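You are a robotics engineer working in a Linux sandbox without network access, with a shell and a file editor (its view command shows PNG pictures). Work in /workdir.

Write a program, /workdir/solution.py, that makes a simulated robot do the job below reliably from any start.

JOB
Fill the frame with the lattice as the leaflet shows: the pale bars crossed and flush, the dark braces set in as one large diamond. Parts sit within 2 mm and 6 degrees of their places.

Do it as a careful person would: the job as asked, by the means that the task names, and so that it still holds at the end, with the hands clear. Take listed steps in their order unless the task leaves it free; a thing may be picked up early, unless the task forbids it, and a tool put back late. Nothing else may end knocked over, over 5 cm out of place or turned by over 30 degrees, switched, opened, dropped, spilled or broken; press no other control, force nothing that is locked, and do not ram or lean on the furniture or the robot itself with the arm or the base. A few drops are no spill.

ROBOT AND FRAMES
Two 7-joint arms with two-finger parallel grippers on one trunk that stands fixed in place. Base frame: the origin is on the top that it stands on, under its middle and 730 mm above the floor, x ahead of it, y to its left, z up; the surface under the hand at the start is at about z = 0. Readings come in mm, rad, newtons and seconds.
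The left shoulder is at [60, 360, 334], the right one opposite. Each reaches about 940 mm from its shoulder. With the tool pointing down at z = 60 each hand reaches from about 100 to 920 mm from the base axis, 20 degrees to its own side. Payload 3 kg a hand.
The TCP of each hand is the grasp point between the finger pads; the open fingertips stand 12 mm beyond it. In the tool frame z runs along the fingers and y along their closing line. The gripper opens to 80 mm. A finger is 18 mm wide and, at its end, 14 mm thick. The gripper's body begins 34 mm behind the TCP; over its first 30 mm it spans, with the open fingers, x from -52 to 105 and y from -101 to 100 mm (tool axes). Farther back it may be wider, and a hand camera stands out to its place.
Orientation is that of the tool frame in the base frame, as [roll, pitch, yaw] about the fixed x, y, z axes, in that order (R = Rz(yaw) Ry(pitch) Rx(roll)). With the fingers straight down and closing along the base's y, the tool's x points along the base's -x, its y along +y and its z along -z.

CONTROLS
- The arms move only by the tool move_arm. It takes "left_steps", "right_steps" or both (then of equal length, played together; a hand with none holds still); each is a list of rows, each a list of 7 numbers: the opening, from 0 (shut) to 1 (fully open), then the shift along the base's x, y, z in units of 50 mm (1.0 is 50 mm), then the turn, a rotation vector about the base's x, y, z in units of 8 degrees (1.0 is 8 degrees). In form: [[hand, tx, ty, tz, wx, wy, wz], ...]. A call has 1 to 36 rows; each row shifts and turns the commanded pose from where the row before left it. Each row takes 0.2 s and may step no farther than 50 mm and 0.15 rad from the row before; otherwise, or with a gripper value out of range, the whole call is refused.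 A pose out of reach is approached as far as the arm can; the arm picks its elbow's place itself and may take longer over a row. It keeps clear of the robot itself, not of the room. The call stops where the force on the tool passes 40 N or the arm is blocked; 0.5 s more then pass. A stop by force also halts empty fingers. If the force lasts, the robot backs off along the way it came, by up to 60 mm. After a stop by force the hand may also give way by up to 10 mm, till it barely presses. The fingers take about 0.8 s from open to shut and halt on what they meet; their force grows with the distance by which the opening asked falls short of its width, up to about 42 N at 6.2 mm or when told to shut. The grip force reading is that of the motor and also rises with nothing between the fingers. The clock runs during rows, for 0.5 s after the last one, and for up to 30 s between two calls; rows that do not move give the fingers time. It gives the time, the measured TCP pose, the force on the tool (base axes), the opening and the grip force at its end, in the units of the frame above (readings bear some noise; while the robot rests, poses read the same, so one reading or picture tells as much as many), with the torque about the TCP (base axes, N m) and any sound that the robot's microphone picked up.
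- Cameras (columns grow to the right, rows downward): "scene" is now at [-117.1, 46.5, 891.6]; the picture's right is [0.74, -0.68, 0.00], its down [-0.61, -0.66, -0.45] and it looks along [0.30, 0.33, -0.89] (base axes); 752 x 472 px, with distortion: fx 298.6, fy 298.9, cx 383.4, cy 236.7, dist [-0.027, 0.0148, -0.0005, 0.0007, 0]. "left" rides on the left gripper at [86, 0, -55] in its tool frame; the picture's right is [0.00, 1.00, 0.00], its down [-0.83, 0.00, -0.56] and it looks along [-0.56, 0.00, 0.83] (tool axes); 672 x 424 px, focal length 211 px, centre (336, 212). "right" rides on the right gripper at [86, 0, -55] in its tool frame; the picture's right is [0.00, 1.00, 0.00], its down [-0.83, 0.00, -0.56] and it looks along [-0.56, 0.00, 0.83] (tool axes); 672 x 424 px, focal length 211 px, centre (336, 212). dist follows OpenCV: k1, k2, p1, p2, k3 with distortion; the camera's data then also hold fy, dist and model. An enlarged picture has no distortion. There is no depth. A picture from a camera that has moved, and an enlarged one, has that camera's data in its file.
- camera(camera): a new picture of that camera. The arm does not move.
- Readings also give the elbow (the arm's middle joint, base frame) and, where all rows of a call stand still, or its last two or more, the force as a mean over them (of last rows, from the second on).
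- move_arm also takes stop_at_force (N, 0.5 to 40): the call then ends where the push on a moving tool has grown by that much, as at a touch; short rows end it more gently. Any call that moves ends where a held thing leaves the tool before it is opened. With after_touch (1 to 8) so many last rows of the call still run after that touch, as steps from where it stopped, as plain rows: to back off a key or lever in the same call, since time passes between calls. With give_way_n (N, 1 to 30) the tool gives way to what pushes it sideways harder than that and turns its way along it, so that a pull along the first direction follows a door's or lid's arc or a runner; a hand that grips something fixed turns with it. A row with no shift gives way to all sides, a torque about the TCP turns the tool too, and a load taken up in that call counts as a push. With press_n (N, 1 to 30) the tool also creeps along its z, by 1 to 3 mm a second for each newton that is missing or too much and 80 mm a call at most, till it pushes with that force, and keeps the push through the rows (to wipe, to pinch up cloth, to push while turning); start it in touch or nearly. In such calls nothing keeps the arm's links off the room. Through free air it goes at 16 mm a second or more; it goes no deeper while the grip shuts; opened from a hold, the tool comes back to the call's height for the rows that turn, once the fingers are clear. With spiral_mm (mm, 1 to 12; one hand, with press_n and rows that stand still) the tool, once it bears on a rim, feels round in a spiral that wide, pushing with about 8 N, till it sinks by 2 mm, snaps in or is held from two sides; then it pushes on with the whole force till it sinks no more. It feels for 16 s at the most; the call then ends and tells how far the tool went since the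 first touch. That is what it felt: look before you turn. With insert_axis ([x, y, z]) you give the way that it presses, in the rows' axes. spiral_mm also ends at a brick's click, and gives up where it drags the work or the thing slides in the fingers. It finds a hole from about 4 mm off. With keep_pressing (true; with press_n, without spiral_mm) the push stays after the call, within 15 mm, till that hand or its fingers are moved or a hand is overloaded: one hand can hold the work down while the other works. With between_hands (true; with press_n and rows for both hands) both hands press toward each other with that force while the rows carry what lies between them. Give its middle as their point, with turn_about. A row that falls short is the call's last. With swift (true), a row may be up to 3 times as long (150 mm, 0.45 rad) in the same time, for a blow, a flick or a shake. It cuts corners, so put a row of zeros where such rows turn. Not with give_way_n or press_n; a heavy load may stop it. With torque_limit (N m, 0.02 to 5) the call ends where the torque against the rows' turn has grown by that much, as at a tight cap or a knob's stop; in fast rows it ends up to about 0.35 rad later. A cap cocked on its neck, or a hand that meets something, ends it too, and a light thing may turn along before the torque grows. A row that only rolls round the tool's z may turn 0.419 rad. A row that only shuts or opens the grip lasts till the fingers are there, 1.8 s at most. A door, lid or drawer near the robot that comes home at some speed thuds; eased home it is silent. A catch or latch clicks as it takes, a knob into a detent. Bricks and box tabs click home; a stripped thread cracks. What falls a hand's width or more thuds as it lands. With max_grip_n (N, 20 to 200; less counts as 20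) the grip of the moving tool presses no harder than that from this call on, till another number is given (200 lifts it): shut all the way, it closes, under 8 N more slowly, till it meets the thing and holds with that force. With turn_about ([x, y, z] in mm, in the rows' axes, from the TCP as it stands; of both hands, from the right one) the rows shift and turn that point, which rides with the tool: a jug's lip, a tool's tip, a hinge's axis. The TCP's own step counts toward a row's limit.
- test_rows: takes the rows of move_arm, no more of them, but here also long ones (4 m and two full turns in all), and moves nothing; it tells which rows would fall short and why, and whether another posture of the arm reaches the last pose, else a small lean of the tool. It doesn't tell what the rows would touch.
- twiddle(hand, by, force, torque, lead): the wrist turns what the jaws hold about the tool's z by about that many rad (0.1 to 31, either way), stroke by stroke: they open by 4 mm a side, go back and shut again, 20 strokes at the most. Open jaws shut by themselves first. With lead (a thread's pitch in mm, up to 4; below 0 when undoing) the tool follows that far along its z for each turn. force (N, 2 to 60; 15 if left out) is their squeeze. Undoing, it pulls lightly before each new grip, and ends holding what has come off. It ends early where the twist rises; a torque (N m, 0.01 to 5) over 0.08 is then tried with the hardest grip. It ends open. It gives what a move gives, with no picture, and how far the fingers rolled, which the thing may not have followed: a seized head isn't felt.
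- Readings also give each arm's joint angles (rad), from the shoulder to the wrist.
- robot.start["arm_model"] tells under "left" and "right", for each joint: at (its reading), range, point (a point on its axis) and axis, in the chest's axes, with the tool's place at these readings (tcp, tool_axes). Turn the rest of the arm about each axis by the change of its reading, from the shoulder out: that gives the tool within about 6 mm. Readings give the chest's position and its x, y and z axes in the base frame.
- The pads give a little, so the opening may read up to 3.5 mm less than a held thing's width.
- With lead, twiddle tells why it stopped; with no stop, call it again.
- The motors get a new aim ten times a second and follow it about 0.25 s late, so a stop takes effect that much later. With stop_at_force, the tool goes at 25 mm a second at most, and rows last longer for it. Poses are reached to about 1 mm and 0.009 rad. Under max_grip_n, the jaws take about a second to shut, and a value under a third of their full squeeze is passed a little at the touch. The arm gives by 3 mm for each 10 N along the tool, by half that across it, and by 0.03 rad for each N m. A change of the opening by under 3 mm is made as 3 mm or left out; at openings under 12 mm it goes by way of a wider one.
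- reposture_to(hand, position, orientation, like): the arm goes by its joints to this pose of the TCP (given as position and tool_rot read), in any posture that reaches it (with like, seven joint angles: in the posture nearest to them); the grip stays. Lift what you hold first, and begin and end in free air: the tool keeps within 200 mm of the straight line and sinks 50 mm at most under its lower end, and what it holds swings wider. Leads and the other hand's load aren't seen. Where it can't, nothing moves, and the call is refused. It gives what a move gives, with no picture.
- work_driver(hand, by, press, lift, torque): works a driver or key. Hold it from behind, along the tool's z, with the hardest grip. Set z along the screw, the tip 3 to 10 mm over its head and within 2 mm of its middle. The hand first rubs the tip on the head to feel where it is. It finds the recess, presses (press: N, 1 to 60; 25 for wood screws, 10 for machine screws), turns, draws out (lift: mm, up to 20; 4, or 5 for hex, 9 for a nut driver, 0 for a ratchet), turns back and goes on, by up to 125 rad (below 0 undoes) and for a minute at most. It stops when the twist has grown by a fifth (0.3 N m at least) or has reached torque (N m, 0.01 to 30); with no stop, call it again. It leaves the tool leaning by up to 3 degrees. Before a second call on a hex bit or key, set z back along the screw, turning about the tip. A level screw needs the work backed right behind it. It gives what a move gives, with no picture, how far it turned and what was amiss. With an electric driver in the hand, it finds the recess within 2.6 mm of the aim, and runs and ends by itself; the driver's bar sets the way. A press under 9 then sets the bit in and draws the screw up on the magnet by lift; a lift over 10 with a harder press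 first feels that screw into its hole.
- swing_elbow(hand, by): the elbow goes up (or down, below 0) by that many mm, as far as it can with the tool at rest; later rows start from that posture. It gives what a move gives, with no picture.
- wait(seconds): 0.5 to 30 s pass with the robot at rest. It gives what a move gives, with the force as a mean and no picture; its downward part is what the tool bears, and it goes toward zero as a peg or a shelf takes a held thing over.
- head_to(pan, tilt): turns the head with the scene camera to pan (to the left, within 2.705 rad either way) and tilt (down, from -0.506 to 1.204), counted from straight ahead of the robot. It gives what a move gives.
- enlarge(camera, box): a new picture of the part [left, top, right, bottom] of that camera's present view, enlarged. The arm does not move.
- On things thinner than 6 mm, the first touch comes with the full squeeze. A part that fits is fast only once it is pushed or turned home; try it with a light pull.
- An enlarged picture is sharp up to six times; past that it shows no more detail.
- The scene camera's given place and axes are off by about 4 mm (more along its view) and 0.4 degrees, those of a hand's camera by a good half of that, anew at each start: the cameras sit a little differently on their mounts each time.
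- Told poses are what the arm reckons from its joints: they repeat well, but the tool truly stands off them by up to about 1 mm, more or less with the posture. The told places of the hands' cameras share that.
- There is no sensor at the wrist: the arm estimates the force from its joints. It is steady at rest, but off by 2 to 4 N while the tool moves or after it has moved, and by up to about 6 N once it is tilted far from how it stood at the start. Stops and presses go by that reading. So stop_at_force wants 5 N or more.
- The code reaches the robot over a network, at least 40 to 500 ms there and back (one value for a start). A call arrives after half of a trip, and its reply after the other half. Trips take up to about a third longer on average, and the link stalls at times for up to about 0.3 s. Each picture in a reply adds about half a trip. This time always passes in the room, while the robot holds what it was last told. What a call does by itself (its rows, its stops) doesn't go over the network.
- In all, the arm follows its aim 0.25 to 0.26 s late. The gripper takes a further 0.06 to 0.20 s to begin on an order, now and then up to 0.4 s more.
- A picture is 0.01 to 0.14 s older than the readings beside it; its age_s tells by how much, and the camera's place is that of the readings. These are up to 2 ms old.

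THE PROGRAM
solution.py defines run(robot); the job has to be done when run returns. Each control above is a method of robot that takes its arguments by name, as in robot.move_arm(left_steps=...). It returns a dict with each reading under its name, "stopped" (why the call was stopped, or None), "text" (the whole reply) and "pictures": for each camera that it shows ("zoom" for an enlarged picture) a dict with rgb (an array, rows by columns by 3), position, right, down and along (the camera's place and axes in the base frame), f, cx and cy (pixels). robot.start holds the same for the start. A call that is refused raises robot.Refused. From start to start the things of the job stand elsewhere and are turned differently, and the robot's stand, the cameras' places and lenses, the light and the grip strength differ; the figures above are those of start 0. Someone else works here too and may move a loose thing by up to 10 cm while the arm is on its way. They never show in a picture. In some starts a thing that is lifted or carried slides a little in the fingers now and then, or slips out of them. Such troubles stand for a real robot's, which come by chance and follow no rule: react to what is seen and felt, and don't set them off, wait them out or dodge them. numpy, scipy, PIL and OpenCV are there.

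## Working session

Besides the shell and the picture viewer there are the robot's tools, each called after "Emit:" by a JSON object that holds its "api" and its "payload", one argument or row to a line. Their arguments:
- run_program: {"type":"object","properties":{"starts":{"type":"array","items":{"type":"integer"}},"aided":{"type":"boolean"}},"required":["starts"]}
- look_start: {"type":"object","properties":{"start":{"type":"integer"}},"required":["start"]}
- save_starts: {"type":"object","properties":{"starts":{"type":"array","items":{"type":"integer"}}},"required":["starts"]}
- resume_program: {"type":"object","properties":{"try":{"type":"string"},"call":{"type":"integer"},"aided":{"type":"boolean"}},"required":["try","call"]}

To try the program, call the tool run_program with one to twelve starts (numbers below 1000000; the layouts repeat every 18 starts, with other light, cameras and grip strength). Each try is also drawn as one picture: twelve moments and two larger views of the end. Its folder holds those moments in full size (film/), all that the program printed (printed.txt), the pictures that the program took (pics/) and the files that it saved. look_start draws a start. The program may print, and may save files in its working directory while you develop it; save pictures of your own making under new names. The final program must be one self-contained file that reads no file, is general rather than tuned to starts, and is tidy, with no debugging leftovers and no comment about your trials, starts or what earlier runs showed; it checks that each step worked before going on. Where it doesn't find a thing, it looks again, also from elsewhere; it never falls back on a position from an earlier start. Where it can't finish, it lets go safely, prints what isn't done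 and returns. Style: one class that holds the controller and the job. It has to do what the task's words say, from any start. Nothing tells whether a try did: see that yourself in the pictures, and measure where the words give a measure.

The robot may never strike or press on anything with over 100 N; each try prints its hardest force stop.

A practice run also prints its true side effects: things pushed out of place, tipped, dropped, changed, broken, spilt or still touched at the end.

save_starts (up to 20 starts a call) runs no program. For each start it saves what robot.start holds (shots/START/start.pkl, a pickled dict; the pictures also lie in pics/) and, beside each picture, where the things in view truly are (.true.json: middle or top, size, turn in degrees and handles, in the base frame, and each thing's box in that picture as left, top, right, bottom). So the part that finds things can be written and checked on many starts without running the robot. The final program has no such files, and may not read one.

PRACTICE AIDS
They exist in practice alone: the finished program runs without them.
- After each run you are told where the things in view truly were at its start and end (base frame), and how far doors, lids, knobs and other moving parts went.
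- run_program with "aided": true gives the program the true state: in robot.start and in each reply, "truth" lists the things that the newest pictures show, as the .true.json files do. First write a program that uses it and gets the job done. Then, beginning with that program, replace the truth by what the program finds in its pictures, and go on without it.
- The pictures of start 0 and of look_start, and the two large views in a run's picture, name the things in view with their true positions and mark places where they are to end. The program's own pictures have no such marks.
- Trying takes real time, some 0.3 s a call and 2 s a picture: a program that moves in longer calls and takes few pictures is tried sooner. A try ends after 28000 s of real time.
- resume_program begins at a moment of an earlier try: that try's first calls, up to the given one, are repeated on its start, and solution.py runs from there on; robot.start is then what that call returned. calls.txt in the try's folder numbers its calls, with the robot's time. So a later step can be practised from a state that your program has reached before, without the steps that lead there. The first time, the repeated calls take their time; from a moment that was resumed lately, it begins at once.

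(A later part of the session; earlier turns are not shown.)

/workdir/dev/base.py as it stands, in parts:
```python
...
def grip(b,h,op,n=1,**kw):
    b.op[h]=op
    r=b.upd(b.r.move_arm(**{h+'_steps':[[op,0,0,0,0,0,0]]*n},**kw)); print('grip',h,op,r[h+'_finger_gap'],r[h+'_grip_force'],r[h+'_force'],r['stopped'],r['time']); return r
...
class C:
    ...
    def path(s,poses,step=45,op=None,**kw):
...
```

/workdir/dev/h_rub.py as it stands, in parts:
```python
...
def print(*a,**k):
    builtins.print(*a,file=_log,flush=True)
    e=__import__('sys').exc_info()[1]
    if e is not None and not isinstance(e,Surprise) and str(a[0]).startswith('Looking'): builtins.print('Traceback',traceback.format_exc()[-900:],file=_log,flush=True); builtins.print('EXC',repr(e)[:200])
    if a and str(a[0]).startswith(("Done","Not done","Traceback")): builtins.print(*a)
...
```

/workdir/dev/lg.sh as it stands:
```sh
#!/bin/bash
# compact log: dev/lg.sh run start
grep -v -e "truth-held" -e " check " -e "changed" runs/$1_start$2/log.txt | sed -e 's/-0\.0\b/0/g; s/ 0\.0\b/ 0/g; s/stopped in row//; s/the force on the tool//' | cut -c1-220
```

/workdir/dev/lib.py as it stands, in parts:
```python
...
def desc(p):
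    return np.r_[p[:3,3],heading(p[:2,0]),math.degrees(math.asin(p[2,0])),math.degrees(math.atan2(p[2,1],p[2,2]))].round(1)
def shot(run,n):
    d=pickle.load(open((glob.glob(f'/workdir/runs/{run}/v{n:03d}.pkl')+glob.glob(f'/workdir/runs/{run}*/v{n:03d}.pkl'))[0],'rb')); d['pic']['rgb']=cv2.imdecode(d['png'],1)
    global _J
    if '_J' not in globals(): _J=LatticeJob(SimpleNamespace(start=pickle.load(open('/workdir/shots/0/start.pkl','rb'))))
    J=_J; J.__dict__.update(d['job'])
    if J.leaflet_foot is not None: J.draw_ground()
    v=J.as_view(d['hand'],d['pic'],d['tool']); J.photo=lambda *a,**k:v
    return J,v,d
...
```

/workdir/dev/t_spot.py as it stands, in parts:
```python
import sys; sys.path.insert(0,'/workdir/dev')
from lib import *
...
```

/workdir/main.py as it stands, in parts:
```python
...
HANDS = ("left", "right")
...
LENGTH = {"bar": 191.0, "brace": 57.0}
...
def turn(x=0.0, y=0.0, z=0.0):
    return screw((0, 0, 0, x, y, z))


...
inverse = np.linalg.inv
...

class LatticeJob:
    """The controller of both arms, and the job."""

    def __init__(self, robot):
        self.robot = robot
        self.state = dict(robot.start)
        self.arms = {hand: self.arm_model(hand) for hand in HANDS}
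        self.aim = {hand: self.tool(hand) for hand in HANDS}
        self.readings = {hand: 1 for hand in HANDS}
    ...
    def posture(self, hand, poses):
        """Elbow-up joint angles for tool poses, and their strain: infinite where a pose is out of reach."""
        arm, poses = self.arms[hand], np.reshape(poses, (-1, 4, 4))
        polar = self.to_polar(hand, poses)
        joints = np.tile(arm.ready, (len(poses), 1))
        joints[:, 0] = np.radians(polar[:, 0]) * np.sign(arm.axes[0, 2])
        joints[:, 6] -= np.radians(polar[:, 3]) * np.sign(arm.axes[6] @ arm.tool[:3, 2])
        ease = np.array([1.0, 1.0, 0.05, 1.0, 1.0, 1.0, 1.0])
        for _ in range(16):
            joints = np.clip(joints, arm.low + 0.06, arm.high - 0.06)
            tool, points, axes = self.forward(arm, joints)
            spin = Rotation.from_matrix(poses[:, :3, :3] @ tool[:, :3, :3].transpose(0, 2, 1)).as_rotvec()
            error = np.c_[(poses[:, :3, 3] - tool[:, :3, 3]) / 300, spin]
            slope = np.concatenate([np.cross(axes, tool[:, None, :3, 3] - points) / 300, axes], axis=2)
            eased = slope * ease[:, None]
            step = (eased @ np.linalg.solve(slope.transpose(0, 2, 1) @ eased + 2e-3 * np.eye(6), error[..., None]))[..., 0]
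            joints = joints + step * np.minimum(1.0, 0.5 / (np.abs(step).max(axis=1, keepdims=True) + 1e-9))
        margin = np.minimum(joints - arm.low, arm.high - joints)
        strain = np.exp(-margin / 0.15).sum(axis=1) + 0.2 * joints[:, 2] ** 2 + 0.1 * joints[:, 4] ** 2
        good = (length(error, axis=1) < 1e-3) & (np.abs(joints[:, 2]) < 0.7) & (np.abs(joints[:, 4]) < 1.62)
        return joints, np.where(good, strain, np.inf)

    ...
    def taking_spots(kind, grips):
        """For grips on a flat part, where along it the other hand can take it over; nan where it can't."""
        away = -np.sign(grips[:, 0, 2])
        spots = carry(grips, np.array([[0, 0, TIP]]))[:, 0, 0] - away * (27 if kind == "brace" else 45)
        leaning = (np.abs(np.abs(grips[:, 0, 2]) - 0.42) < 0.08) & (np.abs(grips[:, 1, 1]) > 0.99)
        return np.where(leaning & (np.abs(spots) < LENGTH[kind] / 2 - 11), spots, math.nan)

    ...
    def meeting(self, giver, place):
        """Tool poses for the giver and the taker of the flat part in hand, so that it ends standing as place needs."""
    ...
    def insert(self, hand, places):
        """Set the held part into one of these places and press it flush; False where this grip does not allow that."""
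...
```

Emit:
{"api": "run_program", "payload": {
  "starts": [171,153,207,198,199,200,201,202,203,204,205,206]
}}

```text
start 171: the program ran to its end; ended at 1267 s after 697 calls; force stops 0; side effects: none; picture: runs/046_start171/film.png
truly, at the start (base frame, mm): notched bar middle [250.0, 520.0, 19.0], turned -90.0 degrees; notched bar middle [334.0, 520.0, 19.0], turned -90.0 degrees; notched bar middle [376.0, 520.0, 19.0], turned -90.0 degrees; notched bar middle [418.0, 520.0, 19.0], turned -90.0 degrees; notched bar middle [460.0, 520.0, 19.0], turned -90.0 degrees; pointed brace middle [237.0, 64.0, 19.0], turned -70.0 degrees; pointed brace middle [490.0, 229.0, 19.0], turned 96.0 degrees; pointed brace middle [381.0, 45.0, 19.0], turned -90.0 degrees; pointed brace middle [518.0, 29.0, 8.0], turned 79.0 degrees; pointed brace middle [390.0, -138.0, 19.0], turned 77.0 degrees; pointed brace middle [479.0, -125.0, 19.0], turned 168.0 degrees; pointed brace middle [337.0, -39.0, 19.0], turned -14.0 degrees; pointed brace middle [339.0, -88.0, 19.0], turned -9.0 degrees; lattice panel leaflet middle [628.0, 320.0, 133.0], turned -91.0 degrees; lattice frame middle [343.0, 250.0, 20.0], turned -90.0 degrees; lattice panel parts board middle [355.0, 250.0, 8.0], turned -90.0 degrees
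truly, at the end (base frame, mm): notched bar middle [343.0, 249.0, 22.0], turned -90.0 degrees; notched bar middle [298.0, 250.0, 22.0], turned 90.0 degrees; notched bar middle [390.0, 250.0, 22.0], turned -90.0 degrees; notched bar middle [344.0, 203.0, 22.0], turned -180.0 degrees; notched bar middle [344.0, 250.0, 22.0], turned -180.0 degrees; notched bar middle [344.0, 296.0, 22.0], turned 180.0 degrees; pointed brace middle [367.0, 319.0, 22.0], turned -45.0 degrees; pointed brace middle [275.0, 226.0, 22.0], turned -45.0 degrees; pointed brace middle [413.0, 273.0, 22.0], turned -45.0 degrees; pointed brace middle [367.0, 180.0, 22.0], turned 45.0 degrees; pointed brace middle [320.0, 319.0, 22.0], turned 45.0 degrees; pointed brace middle [321.0, 180.0, 22.0], turned -45.0 degrees; pointed brace middle [274.0, 273.0, 22.0], turned -135.0 degrees; pointed brace middle [413.0, 227.0, 22.0], turned 45.0 degrees
Done.

start 153: the program ran to its end; ended at 823 s after 526 calls; force stops 4, the hardest at 40 N; side effects: none; picture: runs/046_start153/film.png
truly, at the start (base frame, mm): notched bar middle [334.0, 520.0, 19.0], turned -90.0 degrees; notched bar middle [376.0, 520.0, 19.0], turned -90.0 degrees; notched bar middle [418.0, 520.0, 19.0], turned -90.0 degrees; notched bar middle [460.0, 520.0, 19.0], turned -90.0 degrees; pointed brace middle [237.0, 64.0, 19.0], turned -70.0 degrees; pointed brace middle [490.0, 229.0, 19.0], turned 96.0 degrees; pointed brace middle [381.0, 45.0, 19.0], turned -90.0 degrees; pointed brace middle [518.0, 29.0, 8.0], turned 79.0 degrees; pointed brace middle [390.0, -138.0, 19.0], turned 77.0 degrees; pointed brace middle [479.0, -125.0, 19.0], turned 168.0 degrees; pointed brace middle [337.0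, -39.0, 19.0], turned -13.0 degrees; pointed brace middle [339.0, -88.0, 19.0], turned -9.0 degrees; lattice panel leaflet middle [628.0, 321.0, 133.0], turned -91.0 degrees; lattice frame middle [343.0, 250.0, 20.0], turned -90.0 degrees; lattice panel parts board middle [355.0, 250.0, 8.0], turned -90.0 degrees
truly, at the end (base frame, mm): notched bar middle [343.0, 249.0, 22.0], turned -90.0 degrees; notched bar middle [219.0, 675.0, 3.0], turned 180.0 degrees; notched bar middle [389.0, 250.0, 22.0], turned -90.0 degrees; notched bar middle [376.0, 520.0, 19.0], turned -90.0 degrees; notched bar middle [418.0, 520.0, 19.0], turned -90.0 degrees; notched bar middle [460.0, 520.0, 19.0], turned -90.0 degrees; pointed brace middle [237.0, 64.0, 19.0], turned -70.0 degrees; pointed brace middle [490.0, 229.0, 19.0], turned 96.0 degrees; pointed brace middle [381.0, 45.0, 19.0], turned -90.0 degrees; pointed brace middle [518.0, 29.0, 8.0], turned 79.0 degrees; pointed brace middle [390.0, -138.0, 19.0], turned 77.0 degrees; pointed brace middle [479.0, -125.0, 19.0], turned 168.0 degrees; pointed brace middle [337.0, -39.0, 19.0], turned -13.0 degrees; pointed brace middle [339.0, -88.0, 19.0], turned -9.0 degrees
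Not done: 4 bars and 8 braces are not in.

start 207: the program ran to its end; ended at 739 s after 493 calls; force stops 1, the hardest at 40 N; side effects: none; picture: runs/046_start207/film.png
truly, at the start (base frame, mm): notched bar middle [334.0, 520.0, 19.0], turned -90.0 degrees; notched bar middle [376.0, 520.0, 19.0], turned -90.0 degrees; notched bar middle [418.0, 520.0, 19.0], turned -90.0 degrees; notched bar middle [460.0, 520.0, 19.0], turned -90.0 degrees; pointed brace middle [237.0, 64.0, 19.0], turned -70.0 degrees; pointed brace middle [490.0, 229.0, 19.0], turned 96.0 degrees; pointed brace middle [381.0, 45.0, 19.0], turned -90.0 degrees; pointed brace middle [518.0, 29.0, 8.0], turned 79.0 degrees; pointed brace middle [390.0, -138.0, 19.0], turned 77.0 degrees; pointed brace middle [479.0, -125.0, 19.0], turned 168.0 degrees; pointed brace middle [337.0, -39.0, 19.0], turned -13.0 degrees; pointed brace middle [339.0, -88.0, 19.0], turned -9.0 degrees; lattice panel leaflet middle [628.0, 321.0, 133.0], turned -91.0 degrees; lattice frame middle [343.0, 250.0, 20.0], turned -90.0 degrees; lattice panel parts board middle [355.0, 250.0, 8.0], turned -90.0 degrees
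truly, at the end (base frame, mm): notched bar middle [343.0, 249.0, 22.0], turned -90.0 degrees; notched bar middle [167.0, 650.0, 3.0], turned -150.0 degrees; notched bar middle [389.0, 249.0, 22.0], turned -90.0 degrees; notched bar middle [376.0, 520.0, 19.0], turned -90.0 degrees; notched bar middle [418.0, 520.0, 19.0], turned -90.0 degrees; notched bar middle [460.0, 520.0, 19.0], turned -90.0 degrees; pointed brace middle [237.0, 64.0, 19.0], turned -70.0 degrees; pointed brace middle [490.0, 229.0, 19.0], turned 96.0 degrees; pointed brace middle [381.0, 45.0, 19.0], turned -90.0 degrees; pointed brace middle [518.0, 29.0, 8.0], turned 79.0 degrees; pointed brace middle [390.0, -138.0, 19.0], turned 77.0 degrees; pointed brace middle [479.0, -125.0, 19.0], turned 168.0 degrees; pointed brace middle [337.0, -39.0, 19.0], turned -13.0 degrees; pointed brace middle [339.0, -88.0, 19.0], turned -9.0 degrees
Not done: 4 bars and 8 braces are not in.

start 198: the program ran to its end; ended at 1286 s after 667 calls; force stops 0; side effects: none; picture: runs/046_start198/film.png
truly, at the start (base frame, mm): notched bar middle [202.0, 612.0, 19.0], turned 46.0 degrees; notched bar middle [292.0, 670.0, 19.0], turned -90.0 degrees; notched bar middle [334.0, 670.0, 19.0], turned -90.0 degrees; notched bar middle [376.0, 670.0, 19.0], turned -90.0 degrees; notched bar middle [418.0, 670.0, 19.0], turned -90.0 degrees; notched bar middle [460.0, 670.0, 19.0], turned -90.0 degrees; pointed brace middle [224.0, 170.0, 19.0], turned 175.0 degrees; pointed brace middle [402.0, 239.0, 19.0], turned 13.0 degrees; pointed brace middle [501.0, 425.0, 19.0], turned 13.0 degrees; pointed brace middle [491.0, 340.0, 19.0], turned 9.0 degrees; pointed brace middle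 [219.0, 247.0, 19.0], turned 0.0 degrees; pointed brace middle [527.0, 139.0, 8.0], turned -57.0 degrees; pointed brace middle [336.0, 23.0, 19.0], turned 171.0 degrees; pointed brace middle [482.0, 167.0, 19.0], turned -180.0 degrees; lattice frame middle [343.0, 400.0, 20.0], turned -90.0 degrees; lattice panel parts board middle [355.0, 400.0, 8.0], turned -90.0 degrees
truly, at the end (base frame, mm): notched bar middle [297.0, 400.0, 22.0], turned 90.0 degrees; notched bar middle [390.0, 400.0, 22.0], turned -90.0 degrees; notched bar middle [344.0, 400.0, 22.0], turned -90.0 degrees; notched bar middle [344.0, 353.0, 22.0], turned -180.0 degrees; notched bar middle [344.0, 446.0, 22.0], turned -180.0 degrees; notched bar middle [344.0, 400.0, 22.0], turned 180.0 degrees; pointed brace middle [367.0, 331.0, 22.0], turned -135.0 degrees; pointed brace middle [320.0, 469.0, 22.0], turned 45.0 degrees; pointed brace middle [367.0, 469.0, 22.0], turned -45.0 degrees; pointed brace middle [413.0, 423.0, 22.0], turned -45.0 degrees; pointed brace middle [321.0, 330.0, 22.0], turned -45.0 degrees; pointed brace middle [275.0, 377.0, 22.0], turned -46.0 degrees; pointed brace middle [274.0, 423.0, 22.0], turned 45.0 degrees; pointed brace middle [413.0, 377.0, 22.0], turned -135.0 degrees
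Done.

start 199: the program ran to its end; ended at 1550 s after 820 calls; force stops 2, the hardest at 40 N; side effects: none; picture: runs/046_start199/film.png
truly, at the start (base frame, mm): notched bar middle [202.0, 586.0, 19.0], turned 86.0 degrees; notched bar middle [242.0, 620.0, 19.0], turned -90.0 degrees; notched bar middle [284.0, 620.0, 19.0], turned -90.0 degrees; notched bar middle [326.0, 620.0, 19.0], turned -90.0 degrees; notched bar middle [368.0, 620.0, 19.0], turned -90.0 degrees; notched bar middle [410.0, 620.0, 19.0], turned -90.0 degrees; pointed brace middle [299.0, -24.0, 19.0], turned 10.0 degrees; pointed brace middle [333.0, 175.0, 19.0], turned 23.0 degrees; pointed brace middle [472.0, 366.0, 3.0], turned -84.0 degrees; pointed brace middle [473.0, 253.0, 8.0], turned -79.0 degrees; pointed brace middle [283.0, 88.0, 19.0], turned 81.0 degrees; pointed brace middle [403.0, 85.0, 19.0], turned 172.0 degrees; pointed brace middle [433.0, 24.0, 19.0], turned -121.0 degrees; pointed brace middle [175.0, 197.0, 19.0], turned 13.0 degrees; lattice frame middle [293.0, 350.0, 20.0], turned -90.0 degrees; lattice panel parts board middle [305.0, 350.0, 8.0], turned -90.0 degrees
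truly, at the end (base frame, mm): 
Done.

start 200: the program ran to its end; ended at 1294 s after 723 calls; force stops 0; side effects: none; picture: runs/046_start200/film.png
truly, at the start (base frame, mm): notched bar middle [301.0, 127.0, 19.0], turned -179.0 degrees; notched bar middle [178.0, 344.0, 3.0], turned -83.0 degrees; notched bar middle [250.0, 179.0, 19.0], turned -174.0 degrees; notched bar middle [376.0, 270.0, 19.0], turned -90.0 degrees; notched bar middle [418.0, 270.0, 19.0], turned -90.0 degrees; notched bar middle [460.0, 270.0, 19.0], turned -90.0 degrees; pointed brace middle [405.0, -252.0, 19.0], turned 161.0 degrees; pointed brace middle [346.0, -151.0, 19.0], turned 178.0 degrees; pointed brace middle [429.0, -145.0, 19.0], turned -151.0 degrees; pointed brace middle [491.0, -116.0, 19.0], turned -64.0 degrees; pointed brace middle [228.0, -368.0, 19.0], turned -167.0 degrees; pointed brace middle [394.0, -373.0, 19.0], turned -23.0 degrees; pointed brace middle [227.0, -216.0, 19.0], turned 119.0 degrees; pointed brace middle [487.0, -385.0, 19.0], turned 14.0 degrees; lattice panel leaflet middle [633.0, -19.0, 133.0], turned -92.0 degrees; split spindle middle [316.0, -585.0, 82.0], turned 10.0 degrees
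truly, at the end (base frame, mm): notched bar middle [296.0, 0.0, 22.0], turned 90.0 degrees; notched bar middle [389.0, 0.0, 22.0], turned 90.0 degrees; notched bar middle [343.0, 0.0, 22.0], turned -90.0 degrees; notched bar middle [343.0, -47.0, 22.0], turned 0.0 degrees; notched bar middle [343.0, 0.0, 22.0], turned 0.0 degrees; notched bar middle [343.0, 46.0, 22.0], turned -180.0 degrees; pointed brace middle [319.0, -69.0, 22.0], turned -45.0 degrees; pointed brace middle [412.0, 23.0, 22.0], turned -45.0 degrees; pointed brace middle [320.0, 69.0, 22.0], turned -135.0 degrees; pointed brace middle [413.0, -23.0, 22.0], turned 46.0 degrees; pointed brace middle [273.0, -23.0, 22.0], turned -45.0 degrees; pointed brace middle [366.0, -70.0, 22.0], turned 45.0 degrees; pointed brace middle [366.0, 69.0, 22.0], turned 135.0 degrees; pointed brace middle [273.0, 23.0, 22.0], turned 45.0 degrees
Done.

start 201: the program ran to its end; ended at 1104 s after 651 calls; force stops 0; side effects: none; picture: runs/046_start201/film.png
truly, at the start (base frame, mm): notched bar middle [218.0, 301.0, 19.0], turned 92.0 degrees; notched bar middle [292.0, 270.0, 19.0], turned -90.0 degrees; notched bar middle [211.0, 147.0, 19.0], turned -3.0 degrees; notched bar middle [376.0, 270.0, 19.0], turned -90.0 degrees; notched bar middle [418.0, 270.0, 19.0], turned -90.0 degrees; notched bar middle [460.0, 270.0, 19.0], turned -90.0 degrees; pointed brace middle [468.0, -234.0, 19.0], turned 110.0 degrees; pointed brace middle [402.0, -147.0, 19.0], turned 177.0 degrees; pointed brace middle [499.0, 40.0, 19.0], turned -109.0 degrees; pointed brace middle [503.0, -100.0, 19.0], turned -47.0 degrees; pointed brace middle [262.0, -359.0, 19.0], turned -127.0 degrees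; pointed brace middle [325.0, -355.0, 19.0], turned 105.0 degrees; pointed brace middle [230.0, -269.0, 19.0], turned 179.0 degrees; pointed brace middle [186.0, -321.0, 9.0], turned 50.0 degrees; lattice panel leaflet middle [640.0, 0.0, 133.0], turned -90.0 degrees; lattice frame middle [343.0, 0.0, 20.0], turned -90.0 degrees
truly, at the end (base frame, mm): 
Done.

start 202: the program ran to its end; ended at 1145 s after 674 calls; force stops 1, the hardest at 40 N; side effects: none; picture: runs/046_start202/film.png
truly, at the start (base frame, mm): notched bar middle [188.0, 99.0, 17.0], turned 138.0 degrees; notched bar middle [292.0, 170.0, 19.0], turned -90.0 degrees; notched bar middle [334.0, 170.0, 19.0], turned -90.0 degrees; notched bar middle [376.0, 170.0, 19.0], turned -90.0 degrees; notched bar middle [418.0, 170.0, 19.0], turned -90.0 degrees; notched bar middle [460.0, 170.0, 19.0], turned -90.0 degrees; pointed brace middle [191.0, -49.0, 8.0], turned -86.0 degrees; pointed brace middle [493.0, -301.0, 19.0], turned -67.0 degrees; pointed brace middle [334.0, -265.0, 19.0], turned 112.0 degrees; pointed brace middle [425.0, -248.0, 19.0], turned -88.0 degrees; pointed brace middle [464.0, -481.0, 19.0], turned 24.0 degrees; pointed brace middle [201.0, -361.0, 19.0], turned 137.0 degrees; pointed brace middle [499.0, -433.0, 19.0], turned -166.0 degrees; pointed brace middle [299.0, -348.0, 19.0], turned 117.0 degrees; lattice panel leaflet middle [644.0, -103.0, 133.0], turned -92.0 degrees; lattice frame middle [343.0, -100.0, 20.0], turned -90.0 degrees
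truly, at the end (base frame, mm): notched bar middle [390.0, -100.0, 22.0], turned 90.0 degrees; notched bar middle [343.0, -100.0, 22.0], turned -90.0 degrees; notched bar middle [297.0, -100.0, 22.0], turned -90.0 degrees; notched bar middle [343.0, -146.0, 22.0], turned 0.0 degrees; notched bar middle [343.0, -100.0, 22.0], turned 0.0 degrees; notched bar middle [343.0, -54.0, 22.0], turned 0.0 degrees; pointed brace middle [274.0, -123.0, 22.0], turned -46.0 degrees; pointed brace middle [366.0, -169.0, 22.0], turned 45.0 degrees; pointed brace middle [274.0, -77.0, 22.0], turned 44.0 degrees; pointed brace middle [320.0, -31.0, 22.0], turned -134.0 degrees; pointed brace middle [413.0, -77.0, 22.0], turned 135.0 degrees; pointed brace middle [412.0, -123.0, 22.0], turned -135.0 degrees; pointed brace middle [367.0, -31.0, 22.0], turned -45.0 degrees; pointed brace middle [320.0, -170.0, 22.0], turned 135.0 degrees
Done.

start 203: the program ran to its end; ended at 1289 s after 663 calls; force stops 0; side effects: none; picture: runs/046_start203/film.png
truly, at the start (base frame, mm): notched bar middle [228.0, 246.0, 19.0], turned -75.0 degrees; notched bar middle [292.0, 170.0, 19.0], turned -90.0 degrees; notched bar middle [334.0, 170.0, 19.0], turned -90.0 degrees; notched bar middle [376.0, 170.0, 19.0], turned -90.0 degrees; notched bar middle [418.0, 170.0, 19.0], turned -90.0 degrees; notched bar middle [460.0, 170.0, 19.0], turned -90.0 degrees; pointed brace middle [530.0, -475.0, 3.0], turned -111.0 degrees; pointed brace middle [349.0, -246.0, 19.0], turned -23.0 degrees; pointed brace middle [505.0, -30.0, 19.0], turned 82.0 degrees; pointed brace middle [518.0, -193.0, 8.0], turned -83.0 degrees; pointed brace middle [219.0, -327.0, 19.0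], turned 127.0 degrees; pointed brace middle [285.0, -472.0, 19.0], turned -104.0 degrees; pointed brace middle [349.0, -368.0, 19.0], turned 144.0 degrees; lattice panel leaflet middle [641.0, -22.0, 133.0], turned -90.0 degrees; lattice frame middle [343.0, -100.0, 20.0], turned -90.0 degrees; lattice panel parts board middle [355.0, -100.0, 8.0], turned -90.0 degrees
truly, at the end (base frame, mm): notched bar middle [296.0, -100.0, 22.0], turned -90.0 degrees; notched bar middle [343.0, -100.0, 22.0], turned -90.0 degrees; notched bar middle [389.0, -100.0, 22.0], turned -90.0 degrees; notched bar middle [343.0, -146.0, 22.0], turned 0.0 degrees; notched bar middle [343.0, -100.0, 22.0], turned 0.0 degrees; notched bar middle [343.0, -54.0, 22.0], turned 0.0 degrees; pointed brace middle [320.0, -170.0, 22.0], turned -45.0 degrees; pointed brace middle [273.0, -77.0, 22.0], turned 45.0 degrees; pointed brace middle [412.0, -77.0, 22.0], turned 135.0 degrees; pointed brace middle [366.0, -170.0, 22.0], turned 45.0 degrees; pointed brace middle [273.0, -123.0, 22.0], turned 135.0 degrees; pointed brace middle [366.0, -31.0, 22.0], turned 134.0 degrees; pointed brace middle [320.0, -31.0, 22.0], turned -134.0 degrees; pointed brace middle [412.0, -124.0, 22.0], turned -135.0 degrees
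Done.

start 204: the program ran to its end; ended at 944 s after 521 calls; force stops 0; side effects: none; picture: runs/046_start204/film.png
truly, at the start (base frame, mm): notched bar middle [212.0, 192.0, 19.0], turned 114.0 degrees; notched bar middle [292.0, 170.0, 19.0], turned -90.0 degrees; notched bar middle [506.0, 212.0, 19.0], turned -100.0 degrees; notched bar middle [376.0, 170.0, 19.0], turned -90.0 degrees; notched bar middle [418.0, 170.0, 19.0], turned -90.0 degrees; notched bar middle [460.0, 170.0, 19.0], turned -90.0 degrees; pointed brace middle [275.0, -233.0, 19.0], turned 169.0 degrees; pointed brace middle [403.0, -254.0, 19.0], turned -172.0 degrees; pointed brace middle [497.0, -190.0, 19.0], turned -26.0 degrees; pointed brace middle [470.0, -314.0, 19.0], turned 59.0 degrees; pointed brace middle [190.0, -220.0, 8.0], turned 103.0 degrees; pointed brace middle [203.0, -313.0, 19.0], turned 59.0 degrees; pointed brace middle [261.0, -285.0, 19.0], turned -176.0 degrees; pointed brace middle [363.0, -501.0, 16.0], turned 81.0 degrees; lattice panel leaflet middle [644.0, -171.0, 133.0], turned -91.0 degrees; split spindle middle [316.0, -685.0, 82.0], turned 10.0 degrees
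truly, at the end (base frame, mm): notched bar middle [390.0, -99.0, 22.0], turned 90.0 degrees; notched bar middle [343.0, -100.0, 22.0], turned -90.0 degrees; notched bar middle [297.0, -100.0, 22.0], turned -90.0 degrees; notched bar middle [344.0, -146.0, 22.0], turned 0.0 degrees; notched bar middle [343.0, -100.0, 22.0], turned 0.0 degrees; notched bar middle [343.0, -54.0, 22.0], turned 0.0 degrees; pointed brace middle [274.0, -123.0, 22.0], turned 136.0 degrees; pointed brace middle [320.0, -31.0, 22.0], turned -135.0 degrees; pointed brace middle [413.0, -76.0, 22.0], turned 135.0 degrees; pointed brace middle [366.0, -30.0, 22.0], turned 135.0 degrees; pointed brace middle [413.0, -122.0, 22.0], turned 45.0 degrees; pointed brace middle [367.0, -169.0, 22.0], turned 45.0 degrees; pointed brace middle [321.0, -169.0, 22.0], turned -44.0 degrees; pointed brace middle [274.0, -77.0, 22.0], turned -135.0 degrees
Done.

start 205: the program ran to its end; ended at 704 s after 464 calls; force stops 1, the hardest at 40 N; side effects: none; picture: runs/046_start205/film.png
truly, at the start (base frame, mm): notched bar middle [292.0, 470.0, 19.0], turned -90.0 degrees; notched bar middle [376.0, 470.0, 19.0], turned -90.0 degrees; notched bar middle [418.0, 470.0, 19.0], turned -90.0 degrees; notched bar middle [460.0, 470.0, 19.0], turned -90.0 degrees; pointed brace middle [238.0, -122.0, 19.0], turned -79.0 degrees; pointed brace middle [326.0, 61.0, 19.0], turned -21.0 degrees; pointed brace middle [498.0, 96.0, 19.0], turned -90.0 degrees; pointed brace middle [465.0, 50.0, 19.0], turned -73.0 degrees; pointed brace middle [197.0, -11.0, 8.0], turned 91.0 degrees; pointed brace middle [192.0, 89.0, 16.0], turned -1.0 degrees; pointed brace middle [323.0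, -201.0, 16.0], turned -92.0 degrees; pointed brace middle [237.0, -209.0, 9.0], turned -121.0 degrees; lattice panel leaflet middle [636.0, 186.0, 133.0], turned -87.0 degrees; lattice frame middle [343.0, 200.0, 20.0], turned -90.0 degrees; lattice panel parts board middle [355.0, 200.0, 8.0], turned -90.0 degrees
truly, at the end (base frame, mm): notched bar middle [344.0, 199.0, 22.0], turned -90.0 degrees; notched bar middle [390.0, 200.0, 22.0], turned -90.0 degrees; notched bar middle [292.0, 624.0, 3.0], turned 0.0 degrees; notched bar middle [376.0, 470.0, 19.0], turned -90.0 degrees; notched bar middle [418.0, 470.0, 19.0], turned -90.0 degrees; notched bar middle [460.0, 470.0, 19.0], turned -90.0 degrees; pointed brace middle [238.0, -122.0, 19.0], turned -79.0 degrees; pointed brace middle [326.0, 61.0, 19.0], turned -21.0 degrees; pointed brace middle [498.0, 96.0, 19.0], turned -90.0 degrees; pointed brace middle [465.0, 50.0, 19.0], turned -73.0 degrees; pointed brace middle [197.0, -11.0, 8.0], turned 91.0 degrees; pointed brace middle [192.0, 89.0, 16.0], turned -1.0 degrees; pointed brace middle [323.0, -201.0, 16.0], turned -92.0 degrees; pointed brace middle [237.0, -209.0, 9.0], turned -121.0 degrees
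Not done: 4 bars and 8 braces are not in.

start 206: the program ran to its end; ended at 1092 s after 586 calls; force stops 0; side effects: none; picture: runs/046_start206/film.png
truly, at the start (base frame, mm): notched bar middle [196.0, 231.0, 18.0], turned -127.0 degrees; notched bar middle [292.0, 270.0, 19.0], turned -90.0 degrees; notched bar middle [334.0, 270.0, 19.0], turned -90.0 degrees; notched bar middle [376.0, 270.0, 19.0], turned -90.0 degrees; notched bar middle [418.0, 270.0, 19.0], turned -90.0 degrees; notched bar middle [460.0, 270.0, 19.0], turned -90.0 degrees; pointed brace middle [281.0, -276.0, 19.0], turned 176.0 degrees; pointed brace middle [376.0, -166.0, 19.0], turned 167.0 degrees; pointed brace middle [486.0, -181.0, 19.0], turned -40.0 degrees; pointed brace middle [524.0, -89.0, 3.0], turned 98.0 degrees; pointed brace middle [250.0, -150.0, 19.0], turned 162.0 degrees; pointed brace middle [321.0, -387.0, 19.0], turned -73.0 degrees; pointed brace middle [209.0, -261.0, 19.0], turned 104.0 degrees; pointed brace middle [358.0, -371.0, 19.0], turned 101.0 degrees; lattice panel leaflet middle [651.0, 10.0, 133.0], turned -90.0 degrees; lattice frame middle [343.0, 0.0, 20.0], turned -90.0 degrees
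truly, at the end (base frame, mm): notched bar middle [389.0, 0.0, 22.0], turned -90.0 degrees; notched bar middle [343.0, 0.0, 22.0], turned -90.0 degrees; notched bar middle [297.0, 0.0, 22.0], turned -90.0 degrees; notched bar middle [343.0, -47.0, 22.0], turned 0.0 degrees; notched bar middle [343.0, 0.0, 22.0], turned 0.0 degrees; notched bar middle [343.0, 46.0, 22.0], turned 180.0 degrees; pointed brace middle [412.0, 23.0, 22.0], turned -45.0 degrees; pointed brace middle [320.0, 69.0, 22.0], turned -135.0 degrees; pointed brace middle [274.0, 23.0, 22.0], turned -135.0 degrees; pointed brace middle [412.0, -23.0, 22.0], turned -135.0 degrees; pointed brace middle [366.0, 69.0, 22.0], turned -45.0 degrees; pointed brace middle [274.0, -23.0, 22.0], turned 135.0 degrees; pointed brace middle [320.0, -70.0, 22.0], turned -45.0 degrees; pointed brace middle [366.0, -70.0, 22.0], turned -135.0 degrees
Done.
```

```bash
cd /workdir; for s in 153 207 205; do echo == $s; dev/lg.sh 046 $s | grep -v -e ' frame ' -e measure -e insert -e press | cut -c1-190 | uniq -c -f2| head -50; done
```

```text
== 153
      1   88 #17 survey (6 8) [343.4 249.7 0 0 0 -0.1]
      1   88 #17 plan (left bar [333.6 519.7 19.1 0 0 90.0] 305 2.12)
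      1  120 #18 look bar [1.1 0.3 0 0 0 0.2] 0.88
      1  132 #18 level -0.46 (-0.50 0.70 -2.40) 16.00
      1  180 #19 plan (left bar [249.4 519.4 19.0 0 0 90.2] 1025 3.56)
      1  184 #20 look bar [1.8 0.1 0 0 0 0] 0.76
      1  196 #20 level -1.18 (-1.90 1.70 -1.80) 16.00
      1  207 #21 level -5.64 (0.30 -0.10 -0.90) 16.00
      1  254 #22 plan None
      1  275 #22    stop left row 11 (left hand): F passed its l [18.3 -17.7 -0.1] (-0.80 -0.10 0.40)
      1  275 #22 rub 0.17 [18.3 -17.7 -0.1] (-0.80 -0.10 0.40)
      1  320 #32 survey (4 8) [343.4 249.7 0 0 0 -0.1]
      1  320 #32 plan None
      1  369 #32 rub -0.10 [1.3 1.3 -0.7] (7.60 -1.50 10.30)
      1  408 #41 survey (4 8) [343.4 249.7 0 0 0 -0.1]
      1  408 #41 plan (left bar [155.4 530.3 2.8 -71.1 -66.4 66.4] 1100 47.90)
      1  446 #42 look bar [-0.4 0 -1.1 0 -0.1 0] 0.80
      1  452 #42 hand_over left left
      1  462 #42 set_down left [219.5 675.0 2.5]
      1  462 #42 plan (left bar [219.5 675.0 2.5 -90.0 0 0] 1080 46.45)
      1  464 #43 look bar [0.4 0 1.3 0 0.9 0] 0.89
      1  470 #43 hand_over left left
      1  478 #43 set_down left [219.5 675.0 2.5]
      1  478 #43 plan (left bar [219.5 675.0 2.5 -90.0 0 0] 1080 46.45)
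      1  480 #44 look bar [0.1 0 -0.2 0 0.3 0] 0.86
      1  486 #44 hand_over left left
      1  491 #44    stop left row 4 (left hand): F passed its li [0.0 -0.1 3.4] (-1.10 1.20 -2.40)
      1  494 #44 set_down left [219.5 675.0 2.5]
      1  494 #44 plan (left bar [219.5 675.0 2.5 -90.0 0 0] 1080 46.45)
      1  496 #45 look bar [-0.2 0 -0.5 0 0.5 0] 0.87
      1  502 #45 hand_over left left
      1  510 #45 set_down left [219.5 675.0 2.5]
      1  510 #45 plan (left bar [219.5 675.0 2.5 -90.0 0 0] 1080 46.45)
      1  512 #46 look bar [0.8 0 0.2 0 0.3 0] 0.90
      1  518 #46 hand_over left left
      1  526 #46 set_down left [219.5 675.0 2.5]
      1  526 #46 plan (left bar [219.5 675.0 2.5 -90.0 0 0] 1080 46.45)
      1  528 #47 look bar [-0.5 0 -0.2 0 -0.2 0] 0.92
      1  534 #47 hand_over left left
      1  542 #47 set_down left [219.5 675.0 2.5]
      1  542 #47 plan (left bar [219.5 675.0 2.5 -90.0 0 0] 1080 46.45)
      1  544 #48 look bar [0.6 0 -0.4 0 0 0] 0.89
      1  550 #48 hand_over left left
      1  558 #48 set_down left [219.5 675.0 2.5]
      1  558 #48 plan (left bar [219.5 675.0 2.5 -90.0 0 0] 1080 46.45)
      1  560 #49 look bar [0.0 0 0 0 0.4 0] 0.88
      1  566 #49 hand_over left left
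      1  574 #49 set_down left [219.5 675.0 2.5]
      1  574 #49 plan (left bar [219.5 675.0 2.5 -90.0 0 0] 1080 46.45)
      1  575 #50 look bar [0.8 0 -0.2 0 0.1 0] 0.83
== 207
      1   87 #17 survey (6 8) [342.7 249.7 0 0 0 0.1]
      1   87 #17 plan (left bar [334.3 520.1 19.0 0 0 90.0] 305 2.12)
      1  119 #18 look bar [0.9 0.2 0 0 0 0.1] 0.89
      1  131 #18 level 0.22 (1.30 -0.30 0.50) 16.00
      1  178 #19 plan (left bar [250.4 520.1 19.0 0 0 89.8] 1025 3.55)
      1  182 #20 look bar [1.1 0.2 0 0 0 0.3] 0.82
      1  196 #20 level 0.28 (2.30 0.20 -0.20) 16.00
      1  244 #21 plan None
      1  267 #21 rub 0.29 [2.1 -0.2 -0.2] (6.20 -1.50 9.50)
      1  315 #31 survey (4 8) [342.7 249.7 0 0 0 0.1]
      1  315 #31 plan (left bar [151.1 546.7 2.8 -71.4 -65.9 65.9] 1115 47.35)
      1  343 #32 look bar [-1.2 0 0.3 0 0 0] 0.90
      1  350 #32 hand_over left left
      1  359 #32 set_down left [142.4 649.5 2.5]
      1  359 #32 plan (left bar [142.4 649.5 2.5 -87.8 -23.5 23.5] 1080 46.49)
      1  361 #33 look bar [0.2 0 0.2 0 0.3 0] 0.91
      1  367 #33 hand_over left left
      1  376 #33 set_down left [167.4 649.6 2.5]
      1  376 #33 plan (left bar [167.4 649.6 2.5 -87.8 -23.5 23.5] 1080 46.43)
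      1  377 #34 look bar [0.1 0 -0.4 0 0.2 0] 0.91
      1  383 #34 hand_over left left
      1  392 #34 set_down left [167.4 649.6 2.5]
      1  392 #34 plan (left bar [167.4 649.6 2.5 -87.8 -23.5 23.5] 1080 46.43)
      1  393 #35 look bar [-0.2 0 -0.4 0 0.5 0] 0.88
      1  400 #35 hand_over left left
      1  408 #35 set_down left [167.4 649.6 2.5]
      1  408 #35 plan (left bar [167.4 649.6 2.5 -87.8 -23.5 23.5] 1080 46.43)
      1  410 #36 look bar [-0.4 0 -0.8 0 0.3 0] 0.91
      1  416 #36 hand_over left left
      1  424 #36 set_down left [167.4 649.6 2.5]
      1  424 #36 plan (left bar [167.4 649.6 2.5 -87.8 -23.5 23.5] 1080 46.43)
      1  426 #37 look bar [0.3 0 -0.3 0 0.4 0] 0.92
      1  432 #37 hand_over left left
      1  440 #37 set_down left [167.4 649.6 2.5]
      1  440 #37 plan (left bar [167.4 649.6 2.5 -87.8 -23.5 23.5] 1080 46.43)
      1  442 #38 look bar [-0.1 0 -0.7 0 0.2 0] 0.88
      1  448 #38 hand_over left left
      1  457 #38 set_down left [167.4 649.6 2.5]
      1  457 #38 plan (left bar [167.4 649.6 2.5 -87.8 -23.5 23.5] 1080 46.43)
      1  458 #39 look bar [0.1 0 -0.1 0 0.2 0] 0.89
      1  465 #39 hand_over left left
      1  473 #39 set_down left [167.4 649.6 2.5]
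      1  473 #39 plan (left bar [167.4 649.6 2.5 -87.8 -23.5 23.5] 1080 46.43)
      1  475 #40 look bar [0 0 -0.5 0 0.3 0] 0.89
      1  481 #40 hand_over left left
      1  489 #40 set_down left [167.4 649.6 2.5]
      1  489 #40 plan (left bar [167.4 649.6 2.5 -87.8 -23.5 23.5] 1080 46.43)
      1  491 #41 look bar [-0.2 0 -0.7 0 0 0] 0.91
      1  497 #41 hand_over left left
      1  505 #41 set_down left [167.4 649.6 2.5]
== 205
      1   94 #17 survey (6 8) [342.4 199.6 0 0 0 0.2]
      1   94 #17 plan (left bar [292.2 469.9 19.0 0 0 90.0] 665 3.05)
      1  118 #18 look bar [1.7 0 0 0 0 0] 0.89
      1  131 #18 level -0.50 (0.30 0.50 -0.60) 16.00
      1  181 #19 plan (left bar [250.2 469.9 19.0 0 0 90.1] 1010 4.57)
      1  186 #20 look bar [1.7 -0.1 0 0 0 0] 0.93
      1  199 #20 level -0.09 (-0.20 0.70 0.50) 16.00
      1  249 #21 plan (left bar [179.1 516.5 9.9 -68.0 -86.3 78.5] 1100 48.38)
      1  256 #22 look bar [-0.4 0 0.3 0 -0.2 0] 0.93
      1  263 #22 hand_over left left
      1  274 #22 set_down left [240.8 624.3 2.5]
      1  274 #22 plan (left bar [240.8 624.3 2.5 -90.0 0 0] 1080 46.48)
      1  276 #23 look bar [0.9 0 -0.2 0 0.1 0] 0.95
      1  282 #23 hand_over left left
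      1  292 #23 set_down left [265.8 624.4 2.5]
      1  292 #23 plan (left bar [265.8 624.4 2.5 -90.0 0 0] 1080 46.42)
      1  294 #24 look bar [-0.5 0 0.7 0 0.1 0] 0.94
      1  300 #24 hand_over left left
      1  309 #24 set_down left [265.8 624.4 2.5]
      1  309 #24 plan (left bar [265.8 624.4 2.5 -90.0 0 0] 1080 46.42)
      1  311 #25 look bar [0 0 -0.3 0 0.1 0] 0.94
      1  318 #25 hand_over left left
      1  327 #25 set_down left [290.8 624.4 2.5]
      1  327 #25 plan (left bar [290.8 624.4 2.5 -90.0 0 0] 1080 46.38)
      1  329 #26 look bar [0.0 0 0.2 0 0.1 0] 0.94
      1  335 #26 hand_over left left
      1  344 #26 set_down left [290.8 624.4 2.5]
      1  344 #26 plan (left bar [290.8 624.4 2.5 -90.0 0 0] 1080 46.38)
      1  346 #27 look bar [0.7 0 0.4 0 0.3 0] 0.93
      1  353 #27 hand_over left left
      1  362 #27 set_down left [290.8 624.4 2.5]
      1  362 #27 plan (left bar [290.8 624.4 2.5 -90.0 0 0] 1080 46.38)
      1  364 #28 look bar [0.1 0 0.1 0 -0.2 0] 0.93
      1  370 #28 hand_over left left
      1  379 #28 set_down left [290.8 624.4 2.5]
      1  379 #28 plan (left bar [290.8 624.4 2.5 -90.0 0 0] 1080 46.38)
      1  381 #29 look bar [0.7 0 0.1 0 0.4 0] 0.95
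      1  388 #29 hand_over left left
      1  397 #29 set_down left [290.8 624.4 2.5]
      1  397 #29 plan (left bar [290.8 624.4 2.5 -90.0 0 0] 1080 46.38)
      1  399 #30 look bar [-0.4 0 0 0 0.2 0] 0.94
      1  405 #30 hand_over left left
      1  414 #30 set_down left [290.8 624.4 2.5]
      1  414 #30 plan (left bar [290.8 624.4 2.5 -90.0 0 0] 1080 46.38)
      1  416 #31 look bar [0.5 0 -0.3 0 -0.3 0] 0.94
      1  423 #31 hand_over left left
      1  432 #31 set_down left [290.8 624.4 2.5]
      1  432 #31 plan (left bar [290.8 624.4 2.5 -90.0 0 0] 1080 46.38)
      1  434 #32 look bar [0.5 0 0.3 0 0.4 0] 0.94
      1  441 #32 hand_over left left
```

```bash
cd /workdir; cat > /tmp/tm.py <<'E'
import sys; sys.path.insert(0,'/workdir/dev')
from lib import *
import main
J,v,d=shot('046_start205',25)
print([ (p.kind,desc(p.pose)) for p in J.parts if p.kind=='bar'])
src=open('main.py').read()
ns={}; exec(src.replace("& (np.abs(joints[:, 4]) < 1.62)",""),ns)
old=ns['LatticeJob'].posture
new=LatticeJob.posture
for kind in LENGTH:
  T=J.grips[kind,True]
  rows=np.flatnonzero(~np.isnan(J.taking_spots(kind,T.grip))&(T.skew==0)&(T.gap>T.width+10))
  for hand in HANDS:
    for row in rows[::(3 if kind=='bar' else 2)][:6]:
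      for roll in ((90,-90) if kind=='bar' else (90,)):
        out=[]
        for f in (old,new):
            LatticeJob.posture=f
            J.held={h:None for h in HANDS}
            J.held[hand]=SimpleNamespace(kind=kind,flat=True,width=16,pose=turn(x=roll),seat=inverse(T.grip[row]))
            m=J.meeting(hand,J.places[0] if kind=='bar' else J.places[-1])
            if m is None: out.append(None); continue
            a=old(J,hand,m[0]); b=old(J,HANDS[hand=='left'],m[1])
            out.append((a[0][0,4:6].round(2).tolist(),a[1].round(2)[0],b[0][0,4:6].round(2).tolist(),b[1].round(2)[0]))
        print(kind,hand,row,T.grip[row][0,[2,3]].round(1),roll,*out)
E
python3 /tmp/tm.py 2>&1 | sed 's/np.float64//g'
```

```text
[('bar', array([459.9, 469.9,  19. ,  90. ,   0. , 180. ])), ('bar', array([418. , 469.9,  19. ,  90. ,   0. , 180. ])), ('bar', array([376. , 469.8,  19. ,  90. ,   0. , 180. ])), ('bar', array([265.8, 624.4,   2.5,   0. ,   0. , -90. ]))]
bar left 900 [ 0.4 -5.1] 90 ([1.65, 0.92], (0.29), [1.58, 0.56], (0.27)) ([1.35, 1.06], (0.23), [1.6, 0.41], (0.26))
bar left 900 [ 0.4 -5.1] -90 ([-1.79, 0.4], (0.34), [0.51, 1.37], (0.07)) None
bar left 925 [  0.4 -51.1] 90 ([1.67, 0.94], (0.32), [1.7, 0.51], (0.31)) None
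bar left 925 [  0.4 -51.1] -90 ([-1.91, 0.41], (0.4), [0.61, 1.35], (0.09)) None
bar left 990 [-0.4  5.1] 90 ([-1.79, 0.4], (0.34), [0.51, 1.37], (0.07)) None
bar left 990 [-0.4  5.1] -90 ([1.65, 0.92], (0.29), [1.58, 0.56], (0.27)) ([1.35, 1.06], (0.23), [1.6, 0.41], (0.26))
bar left 1010 [-0.4 51.1] 90 ([-1.91, 0.41], (0.4), [0.61, 1.35], (0.09)) None
bar left 1010 [-0.4 51.1] -90 ([1.67, 0.94], (0.32), [1.7, 0.51], (0.31)) None
bar left 1080 [-0.4  5.1] 90 ([1.12, 1.16], (0.14), [-2.13, 0.44], (0.56)) ([1.36, 1.06], (0.24), [-0.41, -0.51], (0.67))
bar left 1080 [-0.4  5.1] -90 ([-1.84, 0.38], (0.35), [0.84, 1.27], (0.09)) None
bar left 1100 [-0.4 51.1] 90 ([1.07, 1.2], (0.12), [-2.29, 0.39], (0.63)) ([1.28, 1.09], (0.19), [0.07, -0.39], (0.39))
bar left 1100 [-0.4 51.1] -90 ([-1.93, 0.44], (0.4), [1.01, 1.19], (0.14)) None
bar right 900 [ 0.4 -5.1] 90 ([-2.27, 0.78], (0.64), [0.73, 1.07], (0.09)) None
bar right 900 [ 0.4 -5.1] -90 ([1.51, 0.99], (0.26), [1.62, 0.49], (0.27)) ([0.07, -0.39], (0.39), [1.29, 1.09], (0.19))
bar right 925 [  0.4 -51.1] 90 ([-2.18, 0.78], (0.56), [0.71, 1.06], (0.09)) None
bar right 925 [  0.4 -51.1] -90 ([1.67, 0.94], (0.32), [1.7, 0.51], (0.31)) ([-0.41, -0.51], (0.67), [1.37, 1.05], (0.24))
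bar right 990 [-0.4  5.1] 90 ([1.51, 0.99], (0.26), [1.62, 0.49], (0.27)) ([0.07, -0.39], (0.39), [1.29, 1.09], (0.19))
bar right 990 [-0.4  5.1] -90 ([-2.27, 0.78], (0.64), [0.73, 1.07], (0.09)) None
bar right 1010 [-0.4 51.1] 90 ([1.67, 0.94], (0.32), [1.7, 0.51], (0.31)) ([-0.41, -0.51], (0.67), [1.37, 1.05], (0.24))
bar right 1010 [-0.4 51.1] -90 ([-2.18, 0.78], (0.56), [0.71, 1.06], (0.09)) None
bar right 1080 [-0.4  5.1] 90 ([-2.28, 0.39], (0.62), [1.07, 1.2], (0.12)) ([0.07, -0.39], (0.39), [1.29, 1.09], (0.19))
bar right 1080 [-0.4  5.1] -90 ([1.0, 1.2], (0.14), [-1.94, 0.44], (0.41)) None
bar right 1100 [-0.4 51.1] 90 ([-2.12, 0.44], (0.56), [1.12, 1.16], (0.14)) ([-0.41, -0.51], (0.67), [1.37, 1.05], (0.24))
bar right 1100 [-0.4 51.1] -90 ([0.84, 1.27], (0.09), [-1.85, 0.38], (0.35)) None
brace left 533 [  0.4 -24.1] 90 ([1.66, 0.93], (0.3), [1.68, 0.52], (0.3)) ([0.99, 1.22], (0.12), [-0.28, -0.42], (0.75))
brace left 588 [-0.4 18.1] 90 ([1.65, 0.93], (0.3), [1.66, 0.53], (0.3)) ([1.0, 1.22], (0.12), [-0.16, -0.41], (0.52))
brace left 638 [-0.4 18.1] 90 ([-2.03, 0.4], (0.44), [1.0, 1.21], (0.13)) ([1.34, 1.07], (0.22), [-0.25, -0.43], (0.42))
brace left 683 [  0.4 -24.1] 90 ([-2.01, 0.41], (0.44), [1.0, 1.2], (0.13)) ([1.33, 1.07], (0.21), [-0.08, -0.41], (0.4))
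brace right 533 [  0.4 -24.1] 90 ([1.66, 0.93], (0.3), [1.68, 0.52], (0.3)) ([-0.31, -0.44], (0.45), [1.35, 1.06], (0.23))
brace right 588 [-0.4 18.1] 90 ([1.65, 0.93], (0.3), [1.66, 0.53], (0.3)) ([-0.19, -0.42], (0.41), [1.34, 1.06], (0.22))
brace right 638 [-0.4 18.1] 90 ([0.99, 1.21], (0.13), [-2.03, 0.4], (0.44)) ([-0.19, -0.42], (0.41), [1.34, 1.06], (0.22))
brace right 683 [  0.4 -24.1] 90 ([0.99, 1.21], (0.12), [-2.04, 0.4], (0.45)) ([-0.31, -0.44], (0.45), [1.35, 1.06], (0.23))
```

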